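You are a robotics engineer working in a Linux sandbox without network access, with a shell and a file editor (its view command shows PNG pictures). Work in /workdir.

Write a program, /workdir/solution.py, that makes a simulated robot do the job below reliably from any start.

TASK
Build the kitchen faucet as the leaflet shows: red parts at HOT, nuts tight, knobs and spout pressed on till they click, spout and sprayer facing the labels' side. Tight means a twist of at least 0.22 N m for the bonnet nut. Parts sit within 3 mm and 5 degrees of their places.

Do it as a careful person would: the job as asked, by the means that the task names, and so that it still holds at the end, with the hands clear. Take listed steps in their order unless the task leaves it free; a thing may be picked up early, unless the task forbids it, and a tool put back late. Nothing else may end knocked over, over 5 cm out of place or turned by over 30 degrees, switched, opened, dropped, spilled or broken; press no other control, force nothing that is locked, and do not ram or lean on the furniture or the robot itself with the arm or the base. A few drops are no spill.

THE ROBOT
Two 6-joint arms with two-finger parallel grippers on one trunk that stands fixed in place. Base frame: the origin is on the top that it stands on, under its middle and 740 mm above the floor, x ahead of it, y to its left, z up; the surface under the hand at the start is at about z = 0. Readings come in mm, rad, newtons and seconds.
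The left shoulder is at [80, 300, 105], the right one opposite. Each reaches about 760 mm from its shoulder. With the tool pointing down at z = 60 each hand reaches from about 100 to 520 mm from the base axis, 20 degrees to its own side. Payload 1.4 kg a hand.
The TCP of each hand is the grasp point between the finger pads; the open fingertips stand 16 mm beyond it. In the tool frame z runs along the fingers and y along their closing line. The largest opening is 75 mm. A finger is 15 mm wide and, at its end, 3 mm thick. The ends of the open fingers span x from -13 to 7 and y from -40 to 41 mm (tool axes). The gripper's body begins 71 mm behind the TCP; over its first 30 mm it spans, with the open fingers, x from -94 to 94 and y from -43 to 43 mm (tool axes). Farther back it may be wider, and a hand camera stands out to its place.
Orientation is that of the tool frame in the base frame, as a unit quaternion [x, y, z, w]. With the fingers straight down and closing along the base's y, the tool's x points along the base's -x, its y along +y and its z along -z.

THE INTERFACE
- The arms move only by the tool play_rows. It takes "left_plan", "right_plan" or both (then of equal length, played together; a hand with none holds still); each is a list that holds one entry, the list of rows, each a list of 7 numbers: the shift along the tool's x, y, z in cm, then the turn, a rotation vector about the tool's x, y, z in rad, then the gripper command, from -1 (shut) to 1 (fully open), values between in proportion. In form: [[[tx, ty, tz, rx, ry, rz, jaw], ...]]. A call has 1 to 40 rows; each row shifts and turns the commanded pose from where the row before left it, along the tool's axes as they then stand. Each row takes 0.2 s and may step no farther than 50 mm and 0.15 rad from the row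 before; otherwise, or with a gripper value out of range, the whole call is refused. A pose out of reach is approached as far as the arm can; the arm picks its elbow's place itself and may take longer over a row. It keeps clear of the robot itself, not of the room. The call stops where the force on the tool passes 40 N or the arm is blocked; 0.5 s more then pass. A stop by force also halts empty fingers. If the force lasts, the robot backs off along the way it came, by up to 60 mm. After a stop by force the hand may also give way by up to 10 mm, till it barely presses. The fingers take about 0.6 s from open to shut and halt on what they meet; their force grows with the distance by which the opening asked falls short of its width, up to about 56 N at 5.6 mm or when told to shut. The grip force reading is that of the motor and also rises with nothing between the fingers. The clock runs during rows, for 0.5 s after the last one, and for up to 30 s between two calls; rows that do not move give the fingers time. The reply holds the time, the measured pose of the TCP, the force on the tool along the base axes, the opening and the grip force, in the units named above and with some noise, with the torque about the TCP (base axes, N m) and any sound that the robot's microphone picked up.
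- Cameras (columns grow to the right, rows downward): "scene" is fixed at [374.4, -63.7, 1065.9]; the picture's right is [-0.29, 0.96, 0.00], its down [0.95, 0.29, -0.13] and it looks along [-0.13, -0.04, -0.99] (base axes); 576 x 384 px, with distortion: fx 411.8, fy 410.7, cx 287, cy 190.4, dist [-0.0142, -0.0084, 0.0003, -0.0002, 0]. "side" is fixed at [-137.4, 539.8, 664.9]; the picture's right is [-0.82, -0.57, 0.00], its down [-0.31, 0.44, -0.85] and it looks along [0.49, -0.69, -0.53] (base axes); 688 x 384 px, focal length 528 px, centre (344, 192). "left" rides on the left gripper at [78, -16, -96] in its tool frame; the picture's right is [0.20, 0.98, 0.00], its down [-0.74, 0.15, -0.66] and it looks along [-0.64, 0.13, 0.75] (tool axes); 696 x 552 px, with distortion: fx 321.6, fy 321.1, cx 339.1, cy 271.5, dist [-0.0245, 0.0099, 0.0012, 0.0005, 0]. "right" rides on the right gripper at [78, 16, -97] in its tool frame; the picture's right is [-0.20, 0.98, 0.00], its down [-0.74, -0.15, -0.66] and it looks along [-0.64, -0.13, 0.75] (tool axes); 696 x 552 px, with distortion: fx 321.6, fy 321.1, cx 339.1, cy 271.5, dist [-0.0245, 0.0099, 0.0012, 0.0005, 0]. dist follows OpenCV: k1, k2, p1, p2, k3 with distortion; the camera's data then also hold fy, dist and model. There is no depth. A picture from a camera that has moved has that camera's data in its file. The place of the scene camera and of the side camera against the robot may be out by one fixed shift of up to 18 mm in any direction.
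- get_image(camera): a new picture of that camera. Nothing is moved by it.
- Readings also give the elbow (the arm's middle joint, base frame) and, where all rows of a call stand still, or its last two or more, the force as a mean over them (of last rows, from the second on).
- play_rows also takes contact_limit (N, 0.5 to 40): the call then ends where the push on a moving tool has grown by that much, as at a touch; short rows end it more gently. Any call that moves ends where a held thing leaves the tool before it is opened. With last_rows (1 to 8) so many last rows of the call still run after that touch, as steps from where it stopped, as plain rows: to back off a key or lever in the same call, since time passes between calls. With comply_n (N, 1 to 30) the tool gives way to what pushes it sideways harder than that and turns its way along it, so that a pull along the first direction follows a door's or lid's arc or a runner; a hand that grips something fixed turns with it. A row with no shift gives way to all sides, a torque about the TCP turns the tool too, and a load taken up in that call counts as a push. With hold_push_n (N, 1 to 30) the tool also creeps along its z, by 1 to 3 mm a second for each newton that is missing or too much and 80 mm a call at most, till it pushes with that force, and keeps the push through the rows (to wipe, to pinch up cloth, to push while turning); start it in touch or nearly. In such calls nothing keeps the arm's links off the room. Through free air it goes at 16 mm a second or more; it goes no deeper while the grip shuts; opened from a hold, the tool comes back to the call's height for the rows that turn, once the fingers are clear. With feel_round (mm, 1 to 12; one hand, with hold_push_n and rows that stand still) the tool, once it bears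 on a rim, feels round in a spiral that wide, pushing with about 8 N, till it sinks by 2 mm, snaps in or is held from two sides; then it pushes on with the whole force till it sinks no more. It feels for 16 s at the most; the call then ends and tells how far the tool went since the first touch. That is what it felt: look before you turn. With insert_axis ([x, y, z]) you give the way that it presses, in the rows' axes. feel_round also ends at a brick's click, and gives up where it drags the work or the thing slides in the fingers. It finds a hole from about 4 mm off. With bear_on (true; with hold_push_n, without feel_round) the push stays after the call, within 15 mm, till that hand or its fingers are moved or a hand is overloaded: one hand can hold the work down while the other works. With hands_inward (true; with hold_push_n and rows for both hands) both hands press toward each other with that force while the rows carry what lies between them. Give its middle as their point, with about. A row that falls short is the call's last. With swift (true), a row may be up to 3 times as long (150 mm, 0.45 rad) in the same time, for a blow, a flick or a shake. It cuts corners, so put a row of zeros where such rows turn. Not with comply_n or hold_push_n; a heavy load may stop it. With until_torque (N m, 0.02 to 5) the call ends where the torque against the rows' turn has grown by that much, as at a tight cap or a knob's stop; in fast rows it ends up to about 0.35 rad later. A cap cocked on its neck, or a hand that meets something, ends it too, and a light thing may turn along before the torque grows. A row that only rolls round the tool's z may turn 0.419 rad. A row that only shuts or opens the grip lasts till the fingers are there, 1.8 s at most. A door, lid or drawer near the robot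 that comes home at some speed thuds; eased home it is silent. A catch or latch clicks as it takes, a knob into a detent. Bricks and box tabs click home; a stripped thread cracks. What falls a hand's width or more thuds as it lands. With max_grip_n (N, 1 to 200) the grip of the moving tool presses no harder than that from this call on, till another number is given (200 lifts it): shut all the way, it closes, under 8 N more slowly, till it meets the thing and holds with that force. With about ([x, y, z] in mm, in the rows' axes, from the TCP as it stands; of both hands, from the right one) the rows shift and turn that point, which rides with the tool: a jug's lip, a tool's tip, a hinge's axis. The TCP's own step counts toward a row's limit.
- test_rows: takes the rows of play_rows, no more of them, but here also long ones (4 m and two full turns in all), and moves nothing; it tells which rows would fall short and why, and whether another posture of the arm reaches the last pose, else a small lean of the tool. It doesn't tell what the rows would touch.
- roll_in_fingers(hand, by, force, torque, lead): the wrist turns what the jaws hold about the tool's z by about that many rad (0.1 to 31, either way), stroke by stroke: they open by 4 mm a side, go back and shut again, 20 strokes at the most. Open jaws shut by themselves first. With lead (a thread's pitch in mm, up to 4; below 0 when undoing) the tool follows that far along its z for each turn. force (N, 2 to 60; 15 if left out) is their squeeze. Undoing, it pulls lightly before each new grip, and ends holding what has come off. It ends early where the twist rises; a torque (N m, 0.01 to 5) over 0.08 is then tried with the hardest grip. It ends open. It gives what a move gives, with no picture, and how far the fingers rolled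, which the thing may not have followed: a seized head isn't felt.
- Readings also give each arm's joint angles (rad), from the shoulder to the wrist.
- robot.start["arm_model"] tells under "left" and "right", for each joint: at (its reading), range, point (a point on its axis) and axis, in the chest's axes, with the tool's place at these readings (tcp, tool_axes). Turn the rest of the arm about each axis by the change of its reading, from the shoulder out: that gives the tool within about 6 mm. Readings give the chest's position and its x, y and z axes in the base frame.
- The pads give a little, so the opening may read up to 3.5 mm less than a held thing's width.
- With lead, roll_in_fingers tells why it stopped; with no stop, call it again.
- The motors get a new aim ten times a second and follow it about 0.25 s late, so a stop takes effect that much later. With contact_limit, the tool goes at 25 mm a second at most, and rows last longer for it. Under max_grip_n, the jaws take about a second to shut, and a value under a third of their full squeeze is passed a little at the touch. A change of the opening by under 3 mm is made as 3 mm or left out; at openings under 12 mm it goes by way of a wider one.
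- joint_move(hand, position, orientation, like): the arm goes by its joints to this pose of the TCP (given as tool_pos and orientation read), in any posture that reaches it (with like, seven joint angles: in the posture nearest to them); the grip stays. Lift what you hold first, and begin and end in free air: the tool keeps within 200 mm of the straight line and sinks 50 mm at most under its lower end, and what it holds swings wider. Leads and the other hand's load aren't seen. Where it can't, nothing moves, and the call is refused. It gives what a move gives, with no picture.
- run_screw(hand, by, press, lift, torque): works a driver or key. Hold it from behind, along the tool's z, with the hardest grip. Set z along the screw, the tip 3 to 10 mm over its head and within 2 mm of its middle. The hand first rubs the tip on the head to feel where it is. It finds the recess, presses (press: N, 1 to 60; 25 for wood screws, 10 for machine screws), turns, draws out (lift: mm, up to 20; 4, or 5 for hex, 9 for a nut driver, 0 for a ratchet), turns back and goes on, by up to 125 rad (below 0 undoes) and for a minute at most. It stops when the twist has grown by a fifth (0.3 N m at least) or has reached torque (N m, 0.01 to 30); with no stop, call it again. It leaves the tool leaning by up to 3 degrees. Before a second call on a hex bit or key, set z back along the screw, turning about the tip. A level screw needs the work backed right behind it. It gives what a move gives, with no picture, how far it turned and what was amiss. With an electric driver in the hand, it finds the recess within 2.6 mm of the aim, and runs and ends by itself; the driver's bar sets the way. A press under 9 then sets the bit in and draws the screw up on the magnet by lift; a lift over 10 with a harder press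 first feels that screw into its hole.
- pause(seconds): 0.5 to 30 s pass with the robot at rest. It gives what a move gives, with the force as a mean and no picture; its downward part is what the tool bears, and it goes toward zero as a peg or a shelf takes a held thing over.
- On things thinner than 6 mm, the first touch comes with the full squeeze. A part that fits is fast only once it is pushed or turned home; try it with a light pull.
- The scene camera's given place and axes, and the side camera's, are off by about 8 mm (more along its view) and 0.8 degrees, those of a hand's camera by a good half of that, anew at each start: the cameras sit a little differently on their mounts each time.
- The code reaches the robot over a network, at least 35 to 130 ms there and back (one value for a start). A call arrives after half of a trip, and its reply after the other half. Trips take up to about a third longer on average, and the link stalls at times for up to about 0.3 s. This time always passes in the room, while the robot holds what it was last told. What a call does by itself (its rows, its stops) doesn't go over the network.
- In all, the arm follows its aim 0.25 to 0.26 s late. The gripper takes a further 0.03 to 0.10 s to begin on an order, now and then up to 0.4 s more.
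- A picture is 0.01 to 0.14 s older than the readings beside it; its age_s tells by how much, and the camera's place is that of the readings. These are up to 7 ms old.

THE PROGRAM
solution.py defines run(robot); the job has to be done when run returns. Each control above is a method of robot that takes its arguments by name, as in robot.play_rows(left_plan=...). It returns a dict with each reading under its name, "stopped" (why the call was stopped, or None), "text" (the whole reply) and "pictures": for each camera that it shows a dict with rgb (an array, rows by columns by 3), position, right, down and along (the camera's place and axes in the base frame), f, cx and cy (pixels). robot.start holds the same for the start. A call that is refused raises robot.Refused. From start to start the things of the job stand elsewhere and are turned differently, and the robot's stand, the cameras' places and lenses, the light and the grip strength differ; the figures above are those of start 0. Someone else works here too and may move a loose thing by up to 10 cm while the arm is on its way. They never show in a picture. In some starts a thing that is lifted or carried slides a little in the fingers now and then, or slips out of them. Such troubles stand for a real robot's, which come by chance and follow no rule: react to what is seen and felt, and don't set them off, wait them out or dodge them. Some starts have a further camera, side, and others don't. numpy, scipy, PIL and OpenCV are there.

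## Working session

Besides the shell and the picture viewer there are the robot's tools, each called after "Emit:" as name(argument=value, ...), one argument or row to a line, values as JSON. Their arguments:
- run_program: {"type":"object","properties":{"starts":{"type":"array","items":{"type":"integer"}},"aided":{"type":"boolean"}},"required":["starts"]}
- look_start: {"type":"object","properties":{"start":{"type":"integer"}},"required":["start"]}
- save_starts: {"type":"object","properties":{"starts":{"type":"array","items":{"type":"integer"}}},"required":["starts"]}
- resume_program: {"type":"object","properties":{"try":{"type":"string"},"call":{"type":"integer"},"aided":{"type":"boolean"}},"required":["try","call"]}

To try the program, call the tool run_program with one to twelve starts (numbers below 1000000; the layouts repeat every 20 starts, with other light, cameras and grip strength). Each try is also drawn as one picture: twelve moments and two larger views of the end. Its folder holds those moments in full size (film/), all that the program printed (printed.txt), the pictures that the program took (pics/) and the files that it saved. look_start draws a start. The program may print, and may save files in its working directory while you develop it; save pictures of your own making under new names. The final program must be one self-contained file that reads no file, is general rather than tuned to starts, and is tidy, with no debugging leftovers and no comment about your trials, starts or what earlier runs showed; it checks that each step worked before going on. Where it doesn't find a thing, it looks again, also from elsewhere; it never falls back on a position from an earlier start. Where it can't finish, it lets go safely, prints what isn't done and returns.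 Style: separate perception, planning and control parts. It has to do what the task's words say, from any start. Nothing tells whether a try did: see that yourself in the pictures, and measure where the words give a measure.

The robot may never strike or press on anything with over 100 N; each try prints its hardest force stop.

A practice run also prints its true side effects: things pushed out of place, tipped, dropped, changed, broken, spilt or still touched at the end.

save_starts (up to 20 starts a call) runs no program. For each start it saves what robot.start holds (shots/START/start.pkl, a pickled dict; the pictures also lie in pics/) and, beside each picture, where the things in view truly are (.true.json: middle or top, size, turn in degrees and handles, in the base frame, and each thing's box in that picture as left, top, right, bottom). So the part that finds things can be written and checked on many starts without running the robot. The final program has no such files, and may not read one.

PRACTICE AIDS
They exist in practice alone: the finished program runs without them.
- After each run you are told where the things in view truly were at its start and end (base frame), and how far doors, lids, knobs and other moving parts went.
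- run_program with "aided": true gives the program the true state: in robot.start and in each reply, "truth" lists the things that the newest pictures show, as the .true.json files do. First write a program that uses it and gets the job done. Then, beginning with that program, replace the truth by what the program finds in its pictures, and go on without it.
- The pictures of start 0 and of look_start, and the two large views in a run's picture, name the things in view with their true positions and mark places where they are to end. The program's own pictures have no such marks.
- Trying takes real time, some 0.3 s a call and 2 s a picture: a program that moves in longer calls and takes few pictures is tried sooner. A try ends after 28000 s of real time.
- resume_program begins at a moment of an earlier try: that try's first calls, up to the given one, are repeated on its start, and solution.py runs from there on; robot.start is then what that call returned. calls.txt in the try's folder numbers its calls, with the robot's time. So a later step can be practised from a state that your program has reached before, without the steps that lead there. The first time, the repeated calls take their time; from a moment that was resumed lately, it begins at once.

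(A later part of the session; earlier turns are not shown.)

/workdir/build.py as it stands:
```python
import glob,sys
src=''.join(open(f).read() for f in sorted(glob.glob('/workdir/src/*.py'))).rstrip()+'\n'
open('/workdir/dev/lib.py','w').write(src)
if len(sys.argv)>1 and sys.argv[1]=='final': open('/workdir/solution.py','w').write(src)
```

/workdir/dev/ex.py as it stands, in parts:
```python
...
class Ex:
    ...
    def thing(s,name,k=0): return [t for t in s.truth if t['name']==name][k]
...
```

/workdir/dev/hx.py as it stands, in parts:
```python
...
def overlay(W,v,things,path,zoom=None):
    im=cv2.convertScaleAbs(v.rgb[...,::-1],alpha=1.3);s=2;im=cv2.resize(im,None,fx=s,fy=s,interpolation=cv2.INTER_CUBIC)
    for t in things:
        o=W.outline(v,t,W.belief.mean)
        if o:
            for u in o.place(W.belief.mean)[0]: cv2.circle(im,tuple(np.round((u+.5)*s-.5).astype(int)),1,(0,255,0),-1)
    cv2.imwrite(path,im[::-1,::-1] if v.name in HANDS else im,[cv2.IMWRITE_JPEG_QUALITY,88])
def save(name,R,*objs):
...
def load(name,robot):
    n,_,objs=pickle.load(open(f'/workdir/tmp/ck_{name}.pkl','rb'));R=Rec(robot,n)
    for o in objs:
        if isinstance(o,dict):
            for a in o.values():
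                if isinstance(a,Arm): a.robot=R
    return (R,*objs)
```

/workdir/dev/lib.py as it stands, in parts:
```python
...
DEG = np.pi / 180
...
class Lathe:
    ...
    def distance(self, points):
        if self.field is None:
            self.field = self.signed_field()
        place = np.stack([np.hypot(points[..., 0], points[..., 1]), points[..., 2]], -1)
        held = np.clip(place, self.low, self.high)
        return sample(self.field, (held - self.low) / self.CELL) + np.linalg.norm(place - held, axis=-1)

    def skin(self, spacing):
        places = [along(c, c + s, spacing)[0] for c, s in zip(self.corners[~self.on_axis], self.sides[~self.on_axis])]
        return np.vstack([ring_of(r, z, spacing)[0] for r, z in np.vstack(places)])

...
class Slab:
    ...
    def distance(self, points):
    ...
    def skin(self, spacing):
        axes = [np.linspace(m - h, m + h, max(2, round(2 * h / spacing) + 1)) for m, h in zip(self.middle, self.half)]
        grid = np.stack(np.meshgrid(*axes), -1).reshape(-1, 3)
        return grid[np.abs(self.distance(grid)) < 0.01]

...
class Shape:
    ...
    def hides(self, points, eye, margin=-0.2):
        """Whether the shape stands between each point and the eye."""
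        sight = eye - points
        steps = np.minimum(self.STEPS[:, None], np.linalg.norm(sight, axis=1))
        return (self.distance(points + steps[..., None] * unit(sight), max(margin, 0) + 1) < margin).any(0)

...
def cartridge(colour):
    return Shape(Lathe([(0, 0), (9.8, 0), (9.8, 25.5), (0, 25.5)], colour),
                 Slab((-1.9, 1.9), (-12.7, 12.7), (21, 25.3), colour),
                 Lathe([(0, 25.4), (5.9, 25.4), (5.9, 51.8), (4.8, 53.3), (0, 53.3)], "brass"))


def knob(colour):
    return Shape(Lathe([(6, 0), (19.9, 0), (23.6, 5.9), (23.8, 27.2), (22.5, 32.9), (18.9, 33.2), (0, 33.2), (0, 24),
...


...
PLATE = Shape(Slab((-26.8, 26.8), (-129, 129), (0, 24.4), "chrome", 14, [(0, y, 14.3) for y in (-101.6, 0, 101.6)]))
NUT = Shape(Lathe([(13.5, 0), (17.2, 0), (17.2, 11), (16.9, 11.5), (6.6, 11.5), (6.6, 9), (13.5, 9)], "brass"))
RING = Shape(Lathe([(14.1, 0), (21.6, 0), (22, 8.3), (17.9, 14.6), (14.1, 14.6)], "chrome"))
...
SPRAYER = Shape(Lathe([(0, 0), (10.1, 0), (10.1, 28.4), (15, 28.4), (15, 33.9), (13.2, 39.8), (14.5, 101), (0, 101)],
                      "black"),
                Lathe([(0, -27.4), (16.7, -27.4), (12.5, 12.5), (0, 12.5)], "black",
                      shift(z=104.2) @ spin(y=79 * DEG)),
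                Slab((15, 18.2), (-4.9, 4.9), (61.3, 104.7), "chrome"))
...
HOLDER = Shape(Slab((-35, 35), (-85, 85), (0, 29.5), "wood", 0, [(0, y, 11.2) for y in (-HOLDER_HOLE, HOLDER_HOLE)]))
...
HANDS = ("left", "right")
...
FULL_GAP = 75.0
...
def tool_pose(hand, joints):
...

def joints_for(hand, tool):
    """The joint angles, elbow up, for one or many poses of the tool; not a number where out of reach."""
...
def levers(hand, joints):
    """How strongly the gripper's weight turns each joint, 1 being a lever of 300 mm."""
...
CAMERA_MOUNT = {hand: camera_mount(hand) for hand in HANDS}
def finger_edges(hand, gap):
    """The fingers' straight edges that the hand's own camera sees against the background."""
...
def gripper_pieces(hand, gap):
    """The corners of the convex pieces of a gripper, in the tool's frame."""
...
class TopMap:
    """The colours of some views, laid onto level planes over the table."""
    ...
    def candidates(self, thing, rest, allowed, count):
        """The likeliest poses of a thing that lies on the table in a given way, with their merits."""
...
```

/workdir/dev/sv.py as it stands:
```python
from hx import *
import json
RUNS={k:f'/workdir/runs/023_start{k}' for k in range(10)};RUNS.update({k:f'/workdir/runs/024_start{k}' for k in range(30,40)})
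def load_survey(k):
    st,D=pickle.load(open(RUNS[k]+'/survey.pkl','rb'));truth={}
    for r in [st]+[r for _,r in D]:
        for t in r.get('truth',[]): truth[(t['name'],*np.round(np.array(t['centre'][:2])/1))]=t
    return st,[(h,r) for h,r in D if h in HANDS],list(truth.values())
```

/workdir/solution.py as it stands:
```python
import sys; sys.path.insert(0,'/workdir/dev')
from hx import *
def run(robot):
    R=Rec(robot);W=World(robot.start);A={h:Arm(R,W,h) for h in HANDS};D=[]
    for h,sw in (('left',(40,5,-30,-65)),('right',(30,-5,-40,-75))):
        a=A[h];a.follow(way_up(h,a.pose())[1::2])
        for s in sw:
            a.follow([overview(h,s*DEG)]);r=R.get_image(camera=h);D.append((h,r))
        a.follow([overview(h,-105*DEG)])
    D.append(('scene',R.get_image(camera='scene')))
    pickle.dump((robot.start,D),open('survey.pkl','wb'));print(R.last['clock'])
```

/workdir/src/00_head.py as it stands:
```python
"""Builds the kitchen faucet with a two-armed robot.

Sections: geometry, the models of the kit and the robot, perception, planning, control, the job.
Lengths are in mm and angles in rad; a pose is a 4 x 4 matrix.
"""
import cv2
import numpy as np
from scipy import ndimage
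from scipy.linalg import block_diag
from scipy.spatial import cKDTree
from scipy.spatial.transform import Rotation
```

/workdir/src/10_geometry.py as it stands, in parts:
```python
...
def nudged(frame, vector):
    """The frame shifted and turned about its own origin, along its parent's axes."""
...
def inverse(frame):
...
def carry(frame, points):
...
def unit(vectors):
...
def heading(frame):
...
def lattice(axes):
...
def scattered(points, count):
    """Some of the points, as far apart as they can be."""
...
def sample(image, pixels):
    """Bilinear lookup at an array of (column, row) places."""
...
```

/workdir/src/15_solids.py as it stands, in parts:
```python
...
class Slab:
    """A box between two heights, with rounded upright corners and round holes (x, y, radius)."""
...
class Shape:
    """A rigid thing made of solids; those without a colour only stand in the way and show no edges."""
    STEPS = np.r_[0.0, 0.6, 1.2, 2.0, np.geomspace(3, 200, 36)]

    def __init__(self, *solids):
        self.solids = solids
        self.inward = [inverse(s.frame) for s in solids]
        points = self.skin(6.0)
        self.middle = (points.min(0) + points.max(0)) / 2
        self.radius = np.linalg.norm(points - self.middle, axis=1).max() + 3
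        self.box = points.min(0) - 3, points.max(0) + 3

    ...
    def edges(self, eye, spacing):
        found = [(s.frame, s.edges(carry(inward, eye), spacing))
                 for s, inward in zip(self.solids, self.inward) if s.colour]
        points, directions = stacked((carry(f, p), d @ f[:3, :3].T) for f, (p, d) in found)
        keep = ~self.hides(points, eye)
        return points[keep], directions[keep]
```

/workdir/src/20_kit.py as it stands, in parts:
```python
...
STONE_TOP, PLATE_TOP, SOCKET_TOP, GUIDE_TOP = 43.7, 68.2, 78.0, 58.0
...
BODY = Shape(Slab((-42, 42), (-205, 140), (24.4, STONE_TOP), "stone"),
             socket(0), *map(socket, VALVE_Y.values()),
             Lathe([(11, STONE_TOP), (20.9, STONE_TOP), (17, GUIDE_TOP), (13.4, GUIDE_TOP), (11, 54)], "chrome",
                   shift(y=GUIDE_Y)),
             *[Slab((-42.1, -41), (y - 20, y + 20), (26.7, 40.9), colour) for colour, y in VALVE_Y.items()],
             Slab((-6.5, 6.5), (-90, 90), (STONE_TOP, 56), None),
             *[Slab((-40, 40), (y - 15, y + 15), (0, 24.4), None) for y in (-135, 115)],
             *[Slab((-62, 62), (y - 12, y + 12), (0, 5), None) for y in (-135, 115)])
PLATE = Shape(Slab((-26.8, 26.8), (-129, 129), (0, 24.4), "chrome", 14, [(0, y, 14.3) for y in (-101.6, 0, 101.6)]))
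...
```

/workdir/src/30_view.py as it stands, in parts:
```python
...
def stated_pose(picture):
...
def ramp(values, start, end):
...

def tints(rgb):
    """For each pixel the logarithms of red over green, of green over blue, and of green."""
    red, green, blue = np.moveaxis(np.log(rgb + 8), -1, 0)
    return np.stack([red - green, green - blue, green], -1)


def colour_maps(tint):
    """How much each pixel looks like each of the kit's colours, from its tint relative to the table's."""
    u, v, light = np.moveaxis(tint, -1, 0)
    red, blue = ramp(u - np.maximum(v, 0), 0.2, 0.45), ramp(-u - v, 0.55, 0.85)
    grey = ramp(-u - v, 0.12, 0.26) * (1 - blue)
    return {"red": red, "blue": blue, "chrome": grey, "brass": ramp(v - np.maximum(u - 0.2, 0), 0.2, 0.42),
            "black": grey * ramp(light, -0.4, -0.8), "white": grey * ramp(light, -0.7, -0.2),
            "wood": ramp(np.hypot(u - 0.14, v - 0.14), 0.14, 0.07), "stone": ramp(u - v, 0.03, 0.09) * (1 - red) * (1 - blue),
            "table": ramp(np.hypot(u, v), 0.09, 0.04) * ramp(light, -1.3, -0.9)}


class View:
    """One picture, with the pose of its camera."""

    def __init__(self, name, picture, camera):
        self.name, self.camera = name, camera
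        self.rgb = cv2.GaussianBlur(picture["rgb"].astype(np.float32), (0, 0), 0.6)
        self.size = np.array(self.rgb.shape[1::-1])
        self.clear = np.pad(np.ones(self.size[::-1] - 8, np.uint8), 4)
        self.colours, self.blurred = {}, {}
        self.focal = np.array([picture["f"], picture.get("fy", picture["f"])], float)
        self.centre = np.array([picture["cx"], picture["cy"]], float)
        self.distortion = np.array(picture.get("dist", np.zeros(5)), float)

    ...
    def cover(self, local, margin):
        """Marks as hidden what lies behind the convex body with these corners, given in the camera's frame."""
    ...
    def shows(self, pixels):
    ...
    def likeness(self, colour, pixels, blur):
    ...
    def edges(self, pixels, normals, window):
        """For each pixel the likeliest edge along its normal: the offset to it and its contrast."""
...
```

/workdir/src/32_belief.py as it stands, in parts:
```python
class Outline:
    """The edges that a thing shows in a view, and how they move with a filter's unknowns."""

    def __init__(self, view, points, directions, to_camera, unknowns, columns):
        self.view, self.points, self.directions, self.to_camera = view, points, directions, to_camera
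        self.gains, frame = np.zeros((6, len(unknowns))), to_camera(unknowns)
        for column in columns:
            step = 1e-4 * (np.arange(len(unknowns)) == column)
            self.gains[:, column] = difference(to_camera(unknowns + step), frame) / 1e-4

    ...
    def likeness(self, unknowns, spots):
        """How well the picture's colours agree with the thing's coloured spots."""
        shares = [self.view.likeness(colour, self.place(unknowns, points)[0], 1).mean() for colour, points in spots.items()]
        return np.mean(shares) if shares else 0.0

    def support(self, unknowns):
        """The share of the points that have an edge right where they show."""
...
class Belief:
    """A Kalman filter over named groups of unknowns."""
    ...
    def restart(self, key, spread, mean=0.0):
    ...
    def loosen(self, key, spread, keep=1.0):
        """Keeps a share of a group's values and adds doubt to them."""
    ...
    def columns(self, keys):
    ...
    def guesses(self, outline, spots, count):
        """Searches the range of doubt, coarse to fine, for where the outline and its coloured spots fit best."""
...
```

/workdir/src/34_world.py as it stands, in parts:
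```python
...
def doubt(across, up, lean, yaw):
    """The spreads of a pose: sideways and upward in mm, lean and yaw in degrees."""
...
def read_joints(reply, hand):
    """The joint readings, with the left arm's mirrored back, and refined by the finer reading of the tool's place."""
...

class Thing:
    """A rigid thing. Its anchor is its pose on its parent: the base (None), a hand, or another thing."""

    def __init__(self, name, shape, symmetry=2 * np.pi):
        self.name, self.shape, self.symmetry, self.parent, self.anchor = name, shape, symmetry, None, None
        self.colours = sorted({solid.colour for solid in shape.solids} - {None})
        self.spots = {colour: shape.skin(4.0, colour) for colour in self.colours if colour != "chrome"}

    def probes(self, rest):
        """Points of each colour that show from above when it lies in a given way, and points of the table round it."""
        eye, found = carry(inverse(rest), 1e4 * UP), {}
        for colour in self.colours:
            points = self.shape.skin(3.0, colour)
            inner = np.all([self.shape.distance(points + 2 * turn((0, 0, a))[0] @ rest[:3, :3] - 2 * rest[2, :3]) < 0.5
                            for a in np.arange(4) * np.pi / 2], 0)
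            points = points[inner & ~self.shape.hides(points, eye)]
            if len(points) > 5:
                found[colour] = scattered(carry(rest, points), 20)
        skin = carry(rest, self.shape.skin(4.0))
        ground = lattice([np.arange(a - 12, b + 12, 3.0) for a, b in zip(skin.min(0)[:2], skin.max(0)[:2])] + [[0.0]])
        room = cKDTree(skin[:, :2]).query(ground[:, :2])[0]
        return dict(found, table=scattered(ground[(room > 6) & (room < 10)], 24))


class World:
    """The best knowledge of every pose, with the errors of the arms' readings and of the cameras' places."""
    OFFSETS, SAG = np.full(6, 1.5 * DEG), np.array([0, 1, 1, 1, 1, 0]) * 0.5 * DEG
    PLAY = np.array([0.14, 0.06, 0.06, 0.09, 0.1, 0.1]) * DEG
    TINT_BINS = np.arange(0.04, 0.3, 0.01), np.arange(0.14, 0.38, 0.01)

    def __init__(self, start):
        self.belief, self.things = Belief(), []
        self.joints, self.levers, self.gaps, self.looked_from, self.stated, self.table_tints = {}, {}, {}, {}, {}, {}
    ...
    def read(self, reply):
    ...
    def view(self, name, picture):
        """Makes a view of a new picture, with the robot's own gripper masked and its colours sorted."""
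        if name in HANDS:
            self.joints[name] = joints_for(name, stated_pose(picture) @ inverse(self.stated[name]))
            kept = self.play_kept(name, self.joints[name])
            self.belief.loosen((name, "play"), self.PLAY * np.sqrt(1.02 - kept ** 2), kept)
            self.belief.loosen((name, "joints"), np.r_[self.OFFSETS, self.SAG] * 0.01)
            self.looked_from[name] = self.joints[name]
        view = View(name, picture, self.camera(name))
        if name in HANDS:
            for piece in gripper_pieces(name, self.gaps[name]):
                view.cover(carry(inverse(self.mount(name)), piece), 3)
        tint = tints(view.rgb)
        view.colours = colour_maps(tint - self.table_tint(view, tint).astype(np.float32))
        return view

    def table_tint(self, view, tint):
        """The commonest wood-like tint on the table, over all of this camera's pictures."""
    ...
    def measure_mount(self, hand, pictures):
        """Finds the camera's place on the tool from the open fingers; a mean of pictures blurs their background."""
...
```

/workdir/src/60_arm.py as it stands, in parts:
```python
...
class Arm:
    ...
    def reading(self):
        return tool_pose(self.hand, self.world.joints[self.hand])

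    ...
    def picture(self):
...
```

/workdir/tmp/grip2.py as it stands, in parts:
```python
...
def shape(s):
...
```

View /workdir/tmp/a.png

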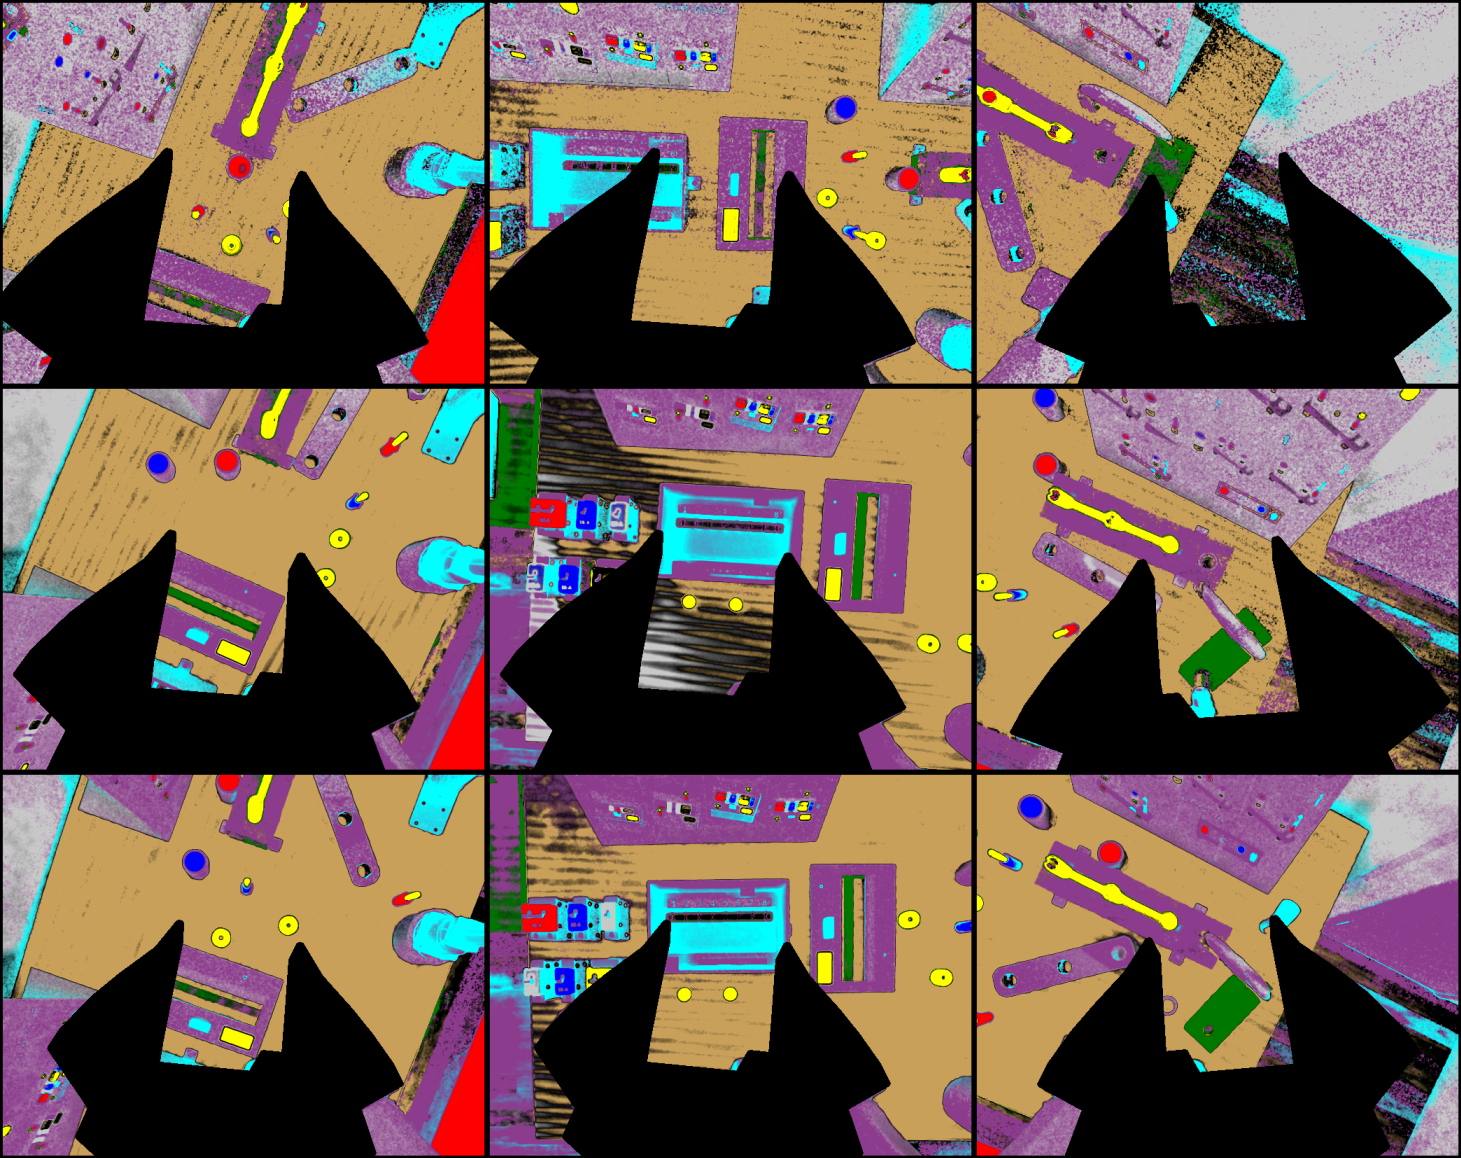

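```bash
cd /workdir; python3 - <<'E'
s=open('/workdir/src/30_view.py').read()
old=s[s.index('def tints('):s.index('class View:')]
new='''def tints(rgb):
    """For each pixel the logarithms of red over green, of green over blue, and of green."""
    red, green, blue = np.moveaxis(np.log(cv2.GaussianBlur(rgb, (0, 0), 0.7) + 8), -1, 0)
    return np.stack([red - green, green - blue, green], -1)


def colour_maps(tint, glare):
    """How much each pixel looks like each of the kit's colours, from its tint relative to the table's."""
    u, v, light = np.moveaxis(tint, -1, 0)
    red, blue = ramp(u - np.maximum(v, 0), 0.2, 0.45), ramp(-u - v, 0.55, 0.85)
    brass, grey = ramp(v - np.maximum(u - 0.2, 0), 0.2, 0.42), ramp(-u - v, 0.1, 0.22) * (1 - blue)
    table = ramp(np.hypot(u, v), 0.1, 0.05) * ramp(light, -1.5, -1.1)
    return {"red": red, "blue": blue, "brass": brass, "chrome": grey, "white": grey * ramp(light, -0.9, -0.4),
            "black": ramp(-u - v, 0.1, 0.22) * ramp(light, -0.3, -0.7),
            "wood": ramp(np.hypot(u - 0.14, v - 0.14), 0.14, 0.07),
            "stone": ramp(u - v, 0.03, 0.09) * (1 - red) * (1 - blue) * (1 - grey),
            "table": np.maximum(table, 0.5 * glare * (1 - brass) * (1 - red) * (1 - blue))}


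'''
s=s.replace(old,new);open('/workdir/src/30_view.py','w').write(s)
s=open('/workdir/src/34_world.py').read()
s=s.replace("view.colours = colour_maps(tint - self.table_tint(view, tint).astype(np.float32))","view.colours = colour_maps(tint - self.table_tint(view, tint).astype(np.float32), ramp(view.rgb.max(2), 235, 250))")
s=s.replace('''            if len(points) > 5:
                found[colour] = scattered(carry(rest, points), 20)
''','''            found[colour] = carry(rest, points)
        most = max(map(len, found.values()))
        found = {colour: scattered(points, 20) for colour, points in found.items() if len(points) > max(5, 0.06 * most)}
''')
open('/workdir/src/34_world.py','w').write(s)
s=open('/workdir/src/15_solids.py').read()
s=s.replace('''"""A rigid thing made of solids; those without a colour only stand in the way and show no edges."""''','''"""A rigid thing made of solids. The rough ones stand in the way, but their edges aren't relied on."""''')
s=s.replace('''    def __init__(self, *solids):
        self.solids = solids
        self.inward = [inverse(s.frame) for s in solids]
''','''    def __init__(self, *exact, rough=()):
        self.exact, self.solids = exact, (*exact, *rough)
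        self.inward = [inverse(s.frame) for s in self.solids]
''')
s=s.replace('''        found = [(s.frame, s.edges(carry(inward, eye), spacing))
                 for s, inward in zip(self.solids, self.inward) if s.colour]''','''        found = [(s.frame, s.edges(carry(inward, eye), spacing)) for s, inward in zip(self.exact, self.inward)]''')
open('/workdir/src/15_solids.py','w').write(s)
s=open('/workdir/src/20_kit.py').read()
s=s.replace('''             Slab((-6.5, 6.5), (-90, 90), (STONE_TOP, 56), None),
             *[Slab((-40, 40), (y - 15, y + 15), (0, 24.4), None) for y in (-135, 115)],
             *[Slab((-62, 62), (y - 12, y + 12), (0, 5), None) for y in (-135, 115)])''','''             rough=[Slab((-6.5, 6.5), (-90, 90), (STONE_TOP, 56), "brass"),
                    *[Slab((-40, 40), (y - 15, y + 15), (0, 24.4), None) for y in (-135, 115)],
                    *[Slab((-62, 62), (y - 12, y + 12), (0, 5), None) for y in (-135, 115)]])''')
open('/workdir/src/20_kit.py','w').write(s)
E
python3 build.py
cat > tmp/d1.py <<'E'
import sys;sys.path.insert(0,'/workdir/dev')
from sv import *
body=Thing('body',BODY);print({c:len(p) for c,p in body.probes(np.eye(4)).items()})
for k in RUNS:
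    st,D,truth=load_survey(k);W=World(st);t0=time.time()
    ms=[W.measure_mount(h,[r['pictures'][h] for g,r in D if g==h]) for h in HANDS]
    V=[W.view(h,r['pictures'][h]) for h,r in D]
    c=[TopMap([v for v in V if v.name==h]).candidates(body,np.eye(4),1,2) for h in HANDS]
    print(k,np.round(ms,2),' | '.join(' '.join(f'{m:.2f}({F[0,3]:.0f},{F[1,3]:.0f},{heading(F)/DEG:.0f})' for m,F in a) for a in c),round(time.time()-t0,1))
E
python3 tmp/d1.py
```

```text
{'brass': 20, 'stone': 20, 'table': 24}
0 [0.93 0.91] 0.63(376,-192,0) 0.61(376,-220,175) | 0.58(376,-184,0) 0.54(372,-212,180) 1.9
1 [0.77 0.86] 0.50(348,-228,175) 0.50(356,-196,0) | 0.62(376,-184,0) 0.54(372,-212,180) 1.8
2 [0.92 0.81] 0.64(380,-104,-5) 0.62(372,-168,180) | 0.47(380,-68,5) 0.47(380,-104,-170) 1.8
3 [0.93 0.92] 0.64(328,-72,180) 0.59(332,-36,0) | 0.47(308,-36,-5) 0.46(296,-72,175) 1.8
4 [0.95 0.85] 0.61(376,-56,0) 0.57(380,-28,0) | 0.55(368,-40,0) 0.52(372,-68,-175) 1.8
5 [0.92 0.89] 0.64(356,-100,-5) 0.60(360,-60,0) | 0.56(372,-96,5) 0.51(368,-40,5) 1.8
6 [0.86 0.84] 0.52(388,-84,0) 0.48(384,-56,-5) | 0.57(372,-100,0) 0.51(368,-128,180) 1.8
7 [0.91 0.94] 0.55(344,-276,-5) 0.53(356,-236,-10) | 0.61(372,-288,0) 0.56(368,-316,180) 1.9
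8 [0.91 0.79] 0.65(376,-4,-5) 0.61(368,-64,180) | 0.62(380,8,0) 0.60(384,-20,-5) 1.9
9 [0.91 0.85] 0.66(372,-76,0) 0.64(368,-124,180) | 0.56(372,-96,5) 0.52(376,-32,175) 1.9
30 [0.92 0.87] 0.64(324,-140,-5) 0.59(328,-112,-5) | 0.56(332,-148,0) 0.55(324,-184,180) 1.8
31 [0.92 0.88] 0.62(380,-32,0) 0.62(376,-76,180) | 0.60(364,-32,0) 0.55(364,-60,180) 1.9
32 [0.93 0.81] 0.55(364,-16,-175) 0.52(368,20,5) | 0.59(384,32,180) 0.56(380,100,5) 1.9
33 [0.92 0.9 ] 0.66(336,-132,0) 0.63(336,-164,180) | 0.55(316,-156,-5) 0.52(308,-192,175) 1.9
34 [0.9  0.82] 0.64(372,-100,180) 0.60(372,-72,0) | 0.66(376,-96,0) 0.56(372,-124,180) 1.9
35 [0.93 0.89] 0.64(332,-108,0) 0.62(328,-136,-5) | 0.63(316,-92,0) 0.57(312,-128,180) 1.9
36 [0.9  0.89] 0.57(364,-44,0) 0.53(360,-72,175) | 0.53(376,-44,-5) 0.50(380,-76,-175) 2.0
37 [0.95 0.88] 0.68(388,-92,0) 0.64(388,-124,0) | 0.65(368,-92,0) 0.56(360,-120,180) 1.9
38 [0.91 0.87] 0.61(384,-48,0) 0.57(384,-16,0) | 0.66(368,-48,0) 0.59(364,-76,180) 1.9
39 [0.88 0.93] 0.64(356,-192,175) 0.58(356,-164,-5) | 0.63(372,-196,0) 0.56(368,-228,180) 1.9
```

```bash
cd /workdir; python3 - <<'E'
s=open('/workdir/src/34_world.py').read()
a=s.index('class World:')
s=s[:a]+'''Fit = namedtuple("Fit", "support likeness share")


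class World:
    """The best knowledge of every pose, with the errors of the arms' readings and of the cameras' places."""
    OFFSETS, SAG = np.full(6, 1.5 * DEG), np.array([0, 1, 1, 1, 1, 0]) * 0.5 * DEG
    PLAY = np.array([0.14, 0.06, 0.06, 0.09, 0.1, 0.1]) * DEG
    TINT_BINS = np.arange(0.04, 0.3, 0.01), np.arange(0.14, 0.38, 0.01)

    def __init__(self, start):
        self.belief, self.things, self.clutter = Belief(), [], None
        self.postures, self.gaps, self.looked_from, self.stated, self.table_tints = {}, {}, {}, {}, {}
        self.read(start)
        for hand in HANDS:
            self.belief.restart((hand, "joints"), np.r_[self.OFFSETS, self.SAG + 1e-6], np.r_[np.zeros(6), self.SAG])
            self.belief.restart((hand, "play"), self.PLAY)
            self.belief.restart((hand, "camera"), doubt(5, 5, 0.35, 0.35))
            self.stated[hand] = inverse(tool_pose(hand, self.joints(hand))) @ stated_pose(start["pictures"][hand])
            self.looked_from[hand], self.table_tints[hand] = self.postures[hand], 0

    def read(self, reply):
        for hand in HANDS:
            self.postures[hand], self.gaps[hand] = Posture(hand, read_joints(reply, hand)), reply[hand + "_finger_gap"]

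    def joints(self, hand):
        return self.postures[hand].joints

    def group(self, key, unknowns=None):
        return (self.belief.mean if unknowns is None else unknowns)[self.belief.slots[key]]

    def play_kept(self, posture):
        """The share of each joint's play, as last seen, that still holds in this posture."""
        moved = posture.joints - self.looked_from[posture.hand].joints
        return np.exp(-(moved / 0.005) ** 2 - np.linalg.norm(moved) / 0.4)

    def true_joints(self, posture, unknowns=None):
        errors = self.group((posture.hand, "joints"), unknowns)
        return (posture.joints + errors[:6] + errors[6:] * posture.levers
                + self.play_kept(posture) * self.group((posture.hand, "play"), unknowns))

    def readings_for(self, hand, true_joints):
        readings = true_joints
        for _ in range(2):
            readings = readings + true_joints - self.true_joints(Posture(hand, readings))
        return readings

    def frame(self, of, unknowns=None):
        """The true pose of a hand's tool or of a thing."""
        if of in HANDS:
            return tool_pose(of, self.true_joints(self.postures[of], unknowns))
        return np.eye(4) if of is None else self.frame(of.parent, unknowns) @ self.seat(of, unknowns)

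    def seat(self, thing, unknowns=None):
        """The thing's pose on its parent."""
        return nudged(thing.anchor, self.group(thing, unknowns))

    def mount(self, hand, unknowns=None):
        return nudged(CAMERA_MOUNT[hand], self.group((hand, "camera"), unknowns))

    def camera(self, posture, unknowns=None):
        return tool_pose(posture.hand, self.true_joints(posture, unknowns)) @ self.mount(posture.hand, unknowns)

    def keys(self, of):
        if of in HANDS:
            return [(of, "joints"), (of, "play")]
        return [of] + self.keys(of.parent) if of else []

    def put(self, thing, frame, spread, parent=None):
        """Starts afresh with a thing at a pose on a parent."""
        thing.parent, thing.anchor = parent, frame
        self.belief.restart(thing, spread)
        if thing not in self.things:
            self.things.append(thing)

    def forget(self, thing):
        self.things = [other for other in self.things if thing not in self.keys(other)]

    def held_by(self, hand):
        return next((thing for thing in self.things if thing.parent == hand), None)

    def view(self, hand, picture):
        """Makes a view of a new picture, with the robot's own gripper masked and its colours sorted."""
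        self.postures[hand] = Posture(hand, joints_for(hand, stated_pose(picture) @ inverse(self.stated[hand])))
        view = View(picture, self.postures[hand], self.camera(self.postures[hand]))
        for piece in gripper_pieces(hand, self.gaps[hand]):
            view.cover(carry(inverse(self.mount(hand)), piece), 3)
        tint = tints(view.rgb)
        view.colours = colour_maps(tint - self.table_tint(view, tint).astype(np.float32), ramp(view.rgb.max(2), 235, 250))
        return view

    def table_tint(self, view, tint):
        """The commonest wood-like tint on the table, over all of this camera's pictures."""
        local = carry(inverse(view.camera), lattice([np.arange(40.0, 560, 8), np.arange(-600.0, 400, 8), [0.0]]))
        pixels = view.pixels(local[local[:, 2] > 50])
        found = sample(tint, pixels[view.shows(pixels)])
        counts = np.histogram2d(found[:, 0], found[:, 1], self.TINT_BINS)[0]
        self.table_tints[view.posture.hand] += ndimage.gaussian_filter(counts, 1.5)
        peak = np.unravel_index(self.table_tints[view.posture.hand].argmax(), counts.shape)
        hue = np.array([bins[k] + 0.005 for bins, k in zip(self.TINT_BINS, peak)])
        wood = found[np.linalg.norm(found[:, :2] - hue, axis=1) < 0.05]
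        return np.r_[hue, np.median(wood[:, 2]) if len(wood) > 40 else np.median(tint[..., 2]) + 0.2]

    def attend(self, view):
        """Turns to a view: the joints' play there is only partly what it was in the view before."""
        hand = view.posture.hand
        if self.looked_from[hand] is not view.posture:
            kept = self.play_kept(view.posture)
            self.belief.loosen((hand, "play"), self.PLAY * np.sqrt(1.02 - kept ** 2), kept)
            self.belief.loosen((hand, "joints"), np.r_[self.OFFSETS, self.SAG] * 0.01)
            self.looked_from[hand] = view.posture

    def visible(self, view, thing, points, unknowns):
        """Which of the thing's points nothing else hides."""
        camera = self.camera(view.posture, unknowns)
        places = carry(self.frame(thing, unknowns), points)
        local = carry(inverse(camera), places)
        keep = (local[:, 2] > 20) & view.shows(view.pixels(local))
        for other in self.things:
            if other is not thing and keep.any():
                inward = inverse(self.frame(other, unknowns))
                keep[keep] = ~other.shape.hides(carry(inward, places[keep]), carry(inward, camera[:3, 3]), 0.8)
        return keep

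    def outline(self, view, thing, unknowns):
        def to_camera(x):
            return inverse(self.camera(view.posture, x)) @ self.frame(thing, x)

        hand, eye = view.posture.hand, inverse(to_camera(unknowns))[:3, 3]
        spacing = max(1.2, 3 * np.linalg.norm(eye - thing.shape.middle) / view.focal[0])
        points, directions = thing.shape.edges(eye, spacing)
        keep = self.visible(view, thing, points, unknowns)
        if keep.sum() < 12:
            return None
        keys = {(hand, "camera")} | set(self.keys(hand)) ^ set(self.keys(thing))
        return Outline(view, points[keep], directions[keep], to_camera, unknowns, self.belief.columns(keys), keep.mean())

    def spots(self, view, thing, unknowns):
        """Points of each colour that show on the thing."""
        eye, found = carry(inverse(self.frame(thing, unknowns)), self.camera(view.posture, unknowns)[:3, 3]), {}
        for colour, points in thing.spots.items():
            points = points[~thing.shape.hides(points, eye)]
            points = points[self.visible(view, thing, points, unknowns)]
            if len(points) > 3:
                found[colour] = points[::-(-len(points) // 40)]
        return found

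    def best_fit(self, outline, spots, tries):
        """Searches the outline's range of doubt and fits it at the likeliest places; gives the best unknowns."""
        fits = [self.belief.fit([outline], (4, 2.5), guess)[0] for guess in self.belief.guesses(outline, spots, tries)]
        return max(fits, key=lambda x: outline.support(x) + 0.5 * outline.likeness(x, spots))

    def measure(self, view, thing, least=0.45, tries=3):
        """Fits a thing to a view, and learns from that if at least so much of its outline is there."""
        self.attend(view)
        outline = self.outline(view, thing, self.belief.mean)
        if outline is None:
            return Fit(0.0, 0.0, 0.0)
        spots = self.spots(view, thing, self.belief.mean)
        unknowns = self.best_fit(outline, spots, tries)
        outline = self.outline(view, thing, unknowns) or outline
        unknowns, covariance = self.belief.fit([outline], (3, 2), unknowns)
        fit = Fit(outline.support(unknowns), outline.likeness(unknowns, spots), outline.share)
        if fit.support >= least:
            self.belief.mean, self.belief.covariance = unknowns, covariance
            view.camera = self.camera(view.posture)
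        return fit

    def measure_mount(self, hand, pictures):
        """Finds the camera's place on the tool from the open fingers; a mean of pictures blurs their background."""
        blend = dict(pictures[0], rgb=np.mean([picture["rgb"] for picture in pictures], 0))
        outline = Outline(View(blend, None, np.eye(4)), *finger_edges(hand, FULL_GAP),
                          lambda x: inverse(self.mount(hand, x)), self.belief.mean,
                          self.belief.columns([(hand, "camera")]))
        self.belief.mean, self.belief.covariance = self.belief.fit([outline], (2, 2), self.best_fit(outline, {}, 6))
        return outline.support(self.belief.mean)
'''
s=s.replace('class Thing:','''class Posture:
    """An arm's joint readings."""

    def __init__(self, hand, joints):
        self.hand, self.joints, self.levers = hand, joints, levers(hand, joints)


class Thing:''')
s=s.replace('{colour: shape.skin(4.0, colour) for','{colour: scattered(shape.skin(3.0, colour), 150) for')
open('/workdir/src/34_world.py','w').write(s)
s=open('/workdir/src/30_view.py').read()
s=s.replace('''    """One picture, with the pose of its camera."""

    def __init__(self, name, picture, camera):
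        self.name, self.camera = name, camera''','''    """One picture, with the arm's posture and the pose of its camera."""

    def __init__(self, picture, posture, camera):
        self.posture, self.camera = posture, camera''')
open('/workdir/src/30_view.py','w').write(s)
s=open('/workdir/src/32_belief.py').read()
s=s.replace('''to_camera, unknowns, columns):
        self.view, self.points, self.directions, self.to_camera = view, points, directions, to_camera
''','''to_camera, unknowns, columns, share=1.0):
        self.view, self.points, self.directions, self.to_camera, self.share = view, points, directions, to_camera, share
''')
s=s.replace("return np.mean(shares) if shares else 0.0","return np.mean(shares) if shares else 0.7")
open('/workdir/src/32_belief.py','w').write(s)
s=open('/workdir/src/00_head.py').read()
s=s.replace('import cv2','from collections import namedtuple\n\nimport cv2')
open('/workdir/src/00_head.py','w').write(s)
s=open('/workdir/src/60_arm.py').read()
s=s.replace('self.world.joints[self.hand]','self.world.joints(self.hand)')
open('/workdir/src/60_arm.py','w').write(s)
s=open('/workdir/dev/hx.py').read()
s=s.replace("im[::-1,::-1] if v.name in HANDS else im","im[::-1,::-1]")
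open('/workdir/dev/hx.py','w').write(s)
E
python3 build.py
cat > tmp/d1.py <<'E'
import sys,copy;sys.path.insert(0,'/workdir/dev')
from sv import *
body=Thing('body',BODY)
for k in list(RUNS)[int(sys.argv[1])::2]:
    st,D,truth=load_survey(k);W=World(st);t0=time.time()
    ms=[W.measure_mount(h,[r['pictures'][h] for g,r in D if g==h]) for h in HANDS]
    V=[W.view(h,r['pictures'][h]) for h,r in D]
    c=TopMap([v for v in V if v.posture.hand=='right']).candidates(body,np.eye(4),1,4);out=[]
    for m,F in c:
        keep=copy.copy(W.belief.mean),copy.copy(W.belief.covariance)
        W.put(body,F,doubt(25,.05,.05,4));keep=W.belief.mean.copy(),W.belief.covariance.copy()
        f=np.array([W.measure(v,body) for v in (V[5],V[4],V[6],V[0])]);G=W.frame(body)
        out.append(f'{m:.2f}({G[0,3]:.0f},{G[1,3]:.0f},{heading(G)/DEG:.0f}) {f[:,0]@f[:,2]/f[:,2].sum():.2f} {f[:,1]@f[:,2]/f[:,2].sum():.2f}')
        W.belief.mean,W.belief.covariance=keep
    print(k,' | '.join(out),round(time.time()-t0,1),flush=True)
E
export OMP_NUM_THREADS=1 OPENBLAS_NUM_THREADS=1; python3 tmp/d1.py 0 > tmp/o0 & python3 tmp/d1.py 1 > tmp/o1; wait; cat tmp/o0 tmp/o1
```

```text
0 0.58(372,-194,1) 0.72 0.39 | 0.54(374,-193,-179) 0.52 0.67 | 0.51(372,-192,1) 0.71 0.39 | 0.48(374,-197,180) 0.52 0.65 3.2
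2 0.47(379,-96,1) 0.72 0.40 | 0.46(382,-91,-179) 0.45 0.70 | 0.45(381,-78,-1) 0.47 0.51 | 0.44(384,-91,1) 0.55 0.39 3.3
4 0.55(381,-44,1) 0.81 0.41 | 0.52(381,-44,-180) 0.58 0.67 | 0.49(381,-44,0) 0.81 0.40 | 0.48(384,-50,180) 0.58 0.56 3.0
6 0.57(368,-86,1) 0.68 0.38 | 0.50(364,-79,-178) 0.47 0.54 | 0.50(366,-84,2) 0.68 0.35 | 0.48(364,-156,180) 0.42 0.45 3.1
8 0.62(368,-1,-1) 0.80 0.38 | 0.60(370,-3,-2) 0.80 0.38 | 0.59(367,-0,-1) 0.80 0.37 | 0.59(368,-4,178) 0.59 0.66 3.1
30 0.56(317,-143,-0) 0.71 0.41 | 0.56(333,-150,-178) 0.45 0.47 | 0.52(318,-145,180) 0.52 0.47 | 0.50(317,-142,0) 0.71 0.42 3.0
32 0.60(370,-5,-2) 0.63 0.33 | 0.56(380,100,5) 0.40 0.37 | 0.55(369,-3,-2) 0.61 0.33 | 0.55(371,-7,-2) 0.63 0.35 3.3
34 0.65(373,-96,-0) 0.71 0.37 | 0.56(378,-93,179) 0.48 0.51 | 0.54(377,-97,179) 0.49 0.49 | 0.53(372,-94,-0) 0.71 0.35 3.2
36 0.53(375,-52,-1) 0.73 0.42 | 0.50(370,-47,-180) 0.51 0.60 | 0.49(374,-51,-1) 0.73 0.42 | 0.47(375,-51,-1) 0.73 0.42 3.1
38 0.65(375,-39,1) 0.69 0.37 | 0.60(376,-38,-179) 0.48 0.53 | 0.56(375,-39,1) 0.69 0.37 | 0.56(364,-144,180) 0.37 0.47 3.3
1 0.61(377,-196,0) 0.66 0.40 | 0.55(379,-196,-180) 0.48 0.65 | 0.51(376,-194,1) 0.66 0.39 | 0.49(379,-198,180) 0.48 0.65 3.2
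3 0.48(339,-48,0) 0.69 0.46 | 0.47(306,-50,177) 0.40 0.42 | 0.44(304,-40,-2) 0.49 0.41 | 0.43(307,-83,176) 0.40 0.43 3.3
5 0.56(376,-97,-1) 0.76 0.37 | 0.51(375,-94,-1) 0.71 0.37 | 0.50(374,-93,180) 0.51 0.64 | 0.49(377,-98,-1) 0.76 0.37 3.1
7 0.61(379,-298,-0) 0.71 0.40 | 0.57(379,-362,180) 0.49 0.57 | 0.55(379,-298,-0) 0.71 0.41 | 0.50(379,-296,0) 0.71 0.39 2.9
9 0.56(373,-93,-0) 0.72 0.37 | 0.52(373,-94,180) 0.55 0.63 | 0.50(374,-97,179) 0.55 0.62 | 0.50(373,-93,-0) 0.73 0.38 3.0
31 0.61(377,-42,1) 0.71 0.37 | 0.55(376,-44,-179) 0.57 0.67 | 0.54(377,-42,1) 0.72 0.37 | 0.51(377,-45,-179) 0.57 0.65 3.0
33 0.54(322,-139,1) 0.71 0.49 | 0.53(310,-206,-179) 0.44 0.40 | 0.48(313,-211,-180) 0.44 0.40 | 0.48(320,-136,1) 0.71 0.45 3.1
35 0.62(330,-88,1) 0.72 0.46 | 0.58(336,-97,179) 0.48 0.50 | 0.53(312,-165,180) 0.44 0.44 | 0.53(328,-85,1) 0.69 0.48 3.1
37 0.64(380,-85,2) 0.73 0.36 | 0.56(380,-87,-179) 0.57 0.52 | 0.55(380,-84,2) 0.74 0.34 | 0.53(378,-82,2) 0.74 0.34 3.2
39 0.63(378,-199,-1) 0.73 0.38 | 0.56(375,-251,-179) 0.46 0.50 | 0.53(377,-299,179) 0.51 0.52 | 0.53(377,-196,-0) 0.72 0.37 3.2
```

```bash
cd /workdir; python3 - <<'E'
s=open('/workdir/src/34_world.py').read()
s=s.replace('''            points = points[~thing.shape.hides(points, eye)]
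            points = points[self.visible(view, thing, points, unknowns)]''','''            points = points[thing.shape.distance(points + 3 * unit(eye - points)) > 1.2]
            points = points[~thing.shape.hides(points, eye)]
            points = points[self.visible(view, thing, points, unknowns)]''')
open('/workdir/src/34_world.py','w').write(s)
E
python3 build.py
cat > tmp/d2.py <<'E'
import sys,copy;sys.path.insert(0,'/workdir/dev')
from sv import *
K=dict(plate=('deck plate',PLATE,np.pi),holder=('parts holder',HOLDER,np.pi),rk=('red knob',knob('red'),0),bk=('blue knob',knob('blue'),0),nut=('bonnet nut',NUT,0),rc=('red cartridge',cartridge('red'),0),bc=('blue cartridge',cartridge('blue'),0),ring=('spout ring',RING,0),spr=('side sprayer',SPRAYER,2*np.pi))
body=Thing('body',BODY);T={n:Thing(n,sh,sy) for n,(_,sh,sy) in K.items()}
def trial(W,t,F,sp,V):
    W.put(t,F,sp);keep=W.belief.mean.copy(),W.belief.covariance.copy(),dict(W.looked_from),[v.camera for v in V]
    f=np.array([W.measure(v,t) for v in V]);G=W.frame(t);w=f[:,2]**2+1e-6
    W.belief.mean,W.belief.covariance,W.looked_from=keep[:3];W.forget(t)
    for v,c in zip(V,keep[3]): v.camera=c
    return G,f[:,0]@w/w.sum(),f[:,1]@w/w.sum(),w.sum()
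res=[]
for k in list(RUNS)[int(sys.argv[1])::2]:
    st,D,truth=load_survey(k);W=World(st);t0=time.time()
    ms=[W.measure_mount(h,[r['pictures'][h] for g,r in D if g==h]) for h in HANDS]
    V=[W.view(h,r['pictures'][h]) for h,r in D];V=[V[i] for i in (5,4,6,7,0,1,2,3)]
    c=TopMap(V[:4]).candidates(body,np.eye(4),1,4)
    G=max([trial(W,body,F,doubt(25,.05,.05,4),V[:3]) for m,F in c],key=lambda r:r[1])[0]
    W.put(body,G,doubt(25,.05,.05,4));f=[W.measure(v,body) for v in V]
    for v in V: v.camera=W.camera(v.posture)
    M=TopMap(V)
    for n,t in T.items():
        best=None
        for m,F in M.candidates(t,np.eye(4),1,4):
            G,s,l,w=trial(W,t,F,doubt(6,.05,.05,8 if t.symmetry else 50),V)
            e=min([np.linalg.norm(np.array(x['centre'][:2])-G[:2,3]) for x in truth if x['name']==K[n][0]])
            res.append((k,n,m,s,l,w,e,*G[:2,3]))
            if best is None or s+l>best[0]: best=s+l,G
        if n in('plate','holder'): W.put(t,best[1],doubt(6,.05,.05,5));[W.measure(v,t) for v in V]
    print(k,round(time.time()-t0,1),end='; ',flush=True)
pickle.dump(res,open(f'tmp/res{sys.argv[1]}.pkl','wb'))
E
cat > tmp/d3.py <<'E'
import pickle,numpy as np
res=sum([pickle.load(open(f'/workdir/tmp/res{i}.pkl','rb')) for i in (0,1)],[])
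for n in dict.fromkeys(r[1] for r in res):
    R=[r for r in res if r[1]==n];tr=[r for r in R if r[6]<20];fa=[r for r in R if r[6]>=30]
    ks={r[0] for r in R};best=[max([r for r in tr if r[0]==k],key=lambda r:r[3]+r[4],default=None) for k in ks]
    print(n,'missing',[k for k,b in zip(ks,best) if b is None],'err',np.round(np.percentile([b[6] for b in best if b],[50,100]),1))
    print('   true ',' '.join(f'{r[0]}:{r[2]:.2f}/{r[3]:.2f}/{r[4]:.2f}/{r[5]:.1f}' for r in sorted([b for b in best if b],key=lambda r:r[3]+r[4])[:5]))
    print('   false',' '.join(f'{r[0]}:{r[2]:.2f}/{r[3]:.2f}/{r[4]:.2f}/{r[5]:.1f}@{r[7]:.0f},{r[8]:.0f}' for r in sorted(fa,key=lambda r:-r[3]-r[4])[:4]))
E
export OMP_NUM_THREADS=1 OPENBLAS_NUM_THREADS=1; python3 tmp/d2.py 0 > tmp/o0 2>&1 & python3 tmp/d2.py 1 > tmp/o1 2>&1; wait; cat tmp/o0 tmp/o1; echo; python3 tmp/d3.py
```

```text
0 10.5; 2 10.7; 4 10.3; 6 10.0; 8 10.3; 30 10.0; 32 10.1; 34 10.3; 36 10.2; 38 11.0; 1 10.2; 3 10.5; 5 10.4; 7 9.4; 9 10.9; 31 11.2; 33 10.6; 35 11.0; 37 10.3; 39 10.5; 
plate missing [32] err [ 5.6 12.5]
   true  35:0.69/0.42/0.70/4.5 3:0.65/0.43/0.70/4.4 33:0.71/0.68/0.70/3.8 0:0.74/0.69/0.70/4.7 7:0.78/0.69/0.70/3.2
   false 9:0.73/0.53/0.70/2.5@347,294 31:0.74/0.52/0.70/1.8@337,350 4:0.73/0.52/0.70/2.2@340,350 37:0.75/0.52/0.70/2.6@339,304
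holder missing [] err [ 9.1 19. ]
   true  6:0.47/0.50/0.39/2.4 3:0.57/0.49/0.57/3.1 32:0.57/0.50/0.62/4.4 39:0.67/0.55/0.60/1.9 38:0.55/0.56/0.62/3.4
   false 7:0.66/0.47/0.75/1.3@350,-546 1:0.65/0.40/0.74/1.9@356,-475 0:0.65/0.43/0.71/1.4@251,-450 31:0.58/0.45/0.69/1.5@233,-286
rk missing [3, 35] err [ 8.7 18.9]
   true  32:0.59/0.67/0.54/3.4 8:0.58/0.87/0.54/4.9 5:0.63/0.85/0.60/5.9 0:0.46/0.93/0.57/2.9 38:0.63/0.89/0.62/5.0
   false 30:0.41/0.10/0.70/0.0@76,508 6:0.42/0.03/0.70/0.0@152,368 5:0.43/0.03/0.70/0.0@160,392 33:0.41/0.12/0.48/0.0@172,-328
bk missing [35, 37] err [ 8.8 17.9]
   true  3:0.48/0.44/0.40/3.0 8:0.67/0.81/0.65/4.0 5:0.71/0.87/0.61/6.2 32:0.64/0.86/0.65/3.2 34:0.74/0.90/0.64/4.4
   false 30:0.41/0.10/0.70/0.0@76,508 6:0.42/0.03/0.70/0.0@152,368 5:0.43/0.03/0.70/0.0@160,392 33:0.41/0.12/0.48/0.0@172,-328
nut missing [] err [ 6.9 15.8]
   true  3:0.64/0.51/0.57/4.1 32:0.84/0.50/0.85/1.2 5:0.84/0.81/0.84/6.0 8:0.80/0.87/0.78/5.1 34:0.82/0.87/0.82/4.8
   false 32:0.72/0.68/0.76/1.4@127,278 33:0.66/0.35/0.43/1.0@148,528 0:0.65/0.34/0.43/1.7@204,480 1:0.60/0.35/0.41/2.0@236,476
rc missing [3] err [ 6.8 17.1]
   true  32:0.41/0.37/0.34/5.9 9:0.63/0.47/0.64/5.0 1:0.53/0.65/0.55/6.0 37:0.48/0.67/0.54/3.1 7:0.44/0.66/0.55/2.4
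   false 2:0.40/0.10/0.70/0.0@88,-448 1:0.44/0.06/0.70/0.0@192,-356 35:0.42/0.02/0.70/0.0@168,-420 9:0.43/0.01/0.70/0.0@140,376
bc missing [3, 30, 31, 32] err [ 7.2 13.8]
   true  5:0.45/0.46/0.42/6.0 33:0.47/0.56/0.42/5.0 1:0.47/0.53/0.46/5.9 6:0.46/0.60/0.43/6.9 39:0.50/0.58/0.48/5.7
   false 2:0.40/0.10/0.70/0.0@88,-448 1:0.44/0.06/0.70/0.0@192,-356 35:0.42/0.02/0.70/0.0@168,-420 9:0.43/0.01/0.70/0.0@140,376
ring missing [3, 4, 7, 9, 30, 32, 37] err [ 4.3 14.3]
   true  1:0.84/0.49/0.70/2.0 31:0.75/0.56/0.70/6.2 39:0.78/0.58/0.70/1.3 33:0.74/0.58/0.70/1.1 35:0.67/0.58/0.70/0.6
   false 7:0.66/0.39/0.70/1.0@440,-660 5:0.67/0.33/0.70/2.0@200,-356 3:0.62/0.28/0.70/2.0@684,400 1:0.66/0.28/0.70/4.2@536,80
spr missing [3, 4, 6, 9, 30, 32, 33, 34, 35, 36, 37, 38, 39] err [ 7.9 15.3]
   true  1:0.77/0.34/0.49/1.1 5:0.84/0.36/0.48/1.4 2:0.84/0.42/0.65/2.5 31:0.82/0.45/0.65/2.6 8:0.82/0.49/0.63/1.4
   false 3:0.75/0.45/0.90/3.2@11,4 1:0.78/0.38/0.90/2.8@28,8 38:0.79/0.36/0.91/3.0@20,8 36:0.79/0.36/0.89/3.0@31,10
```

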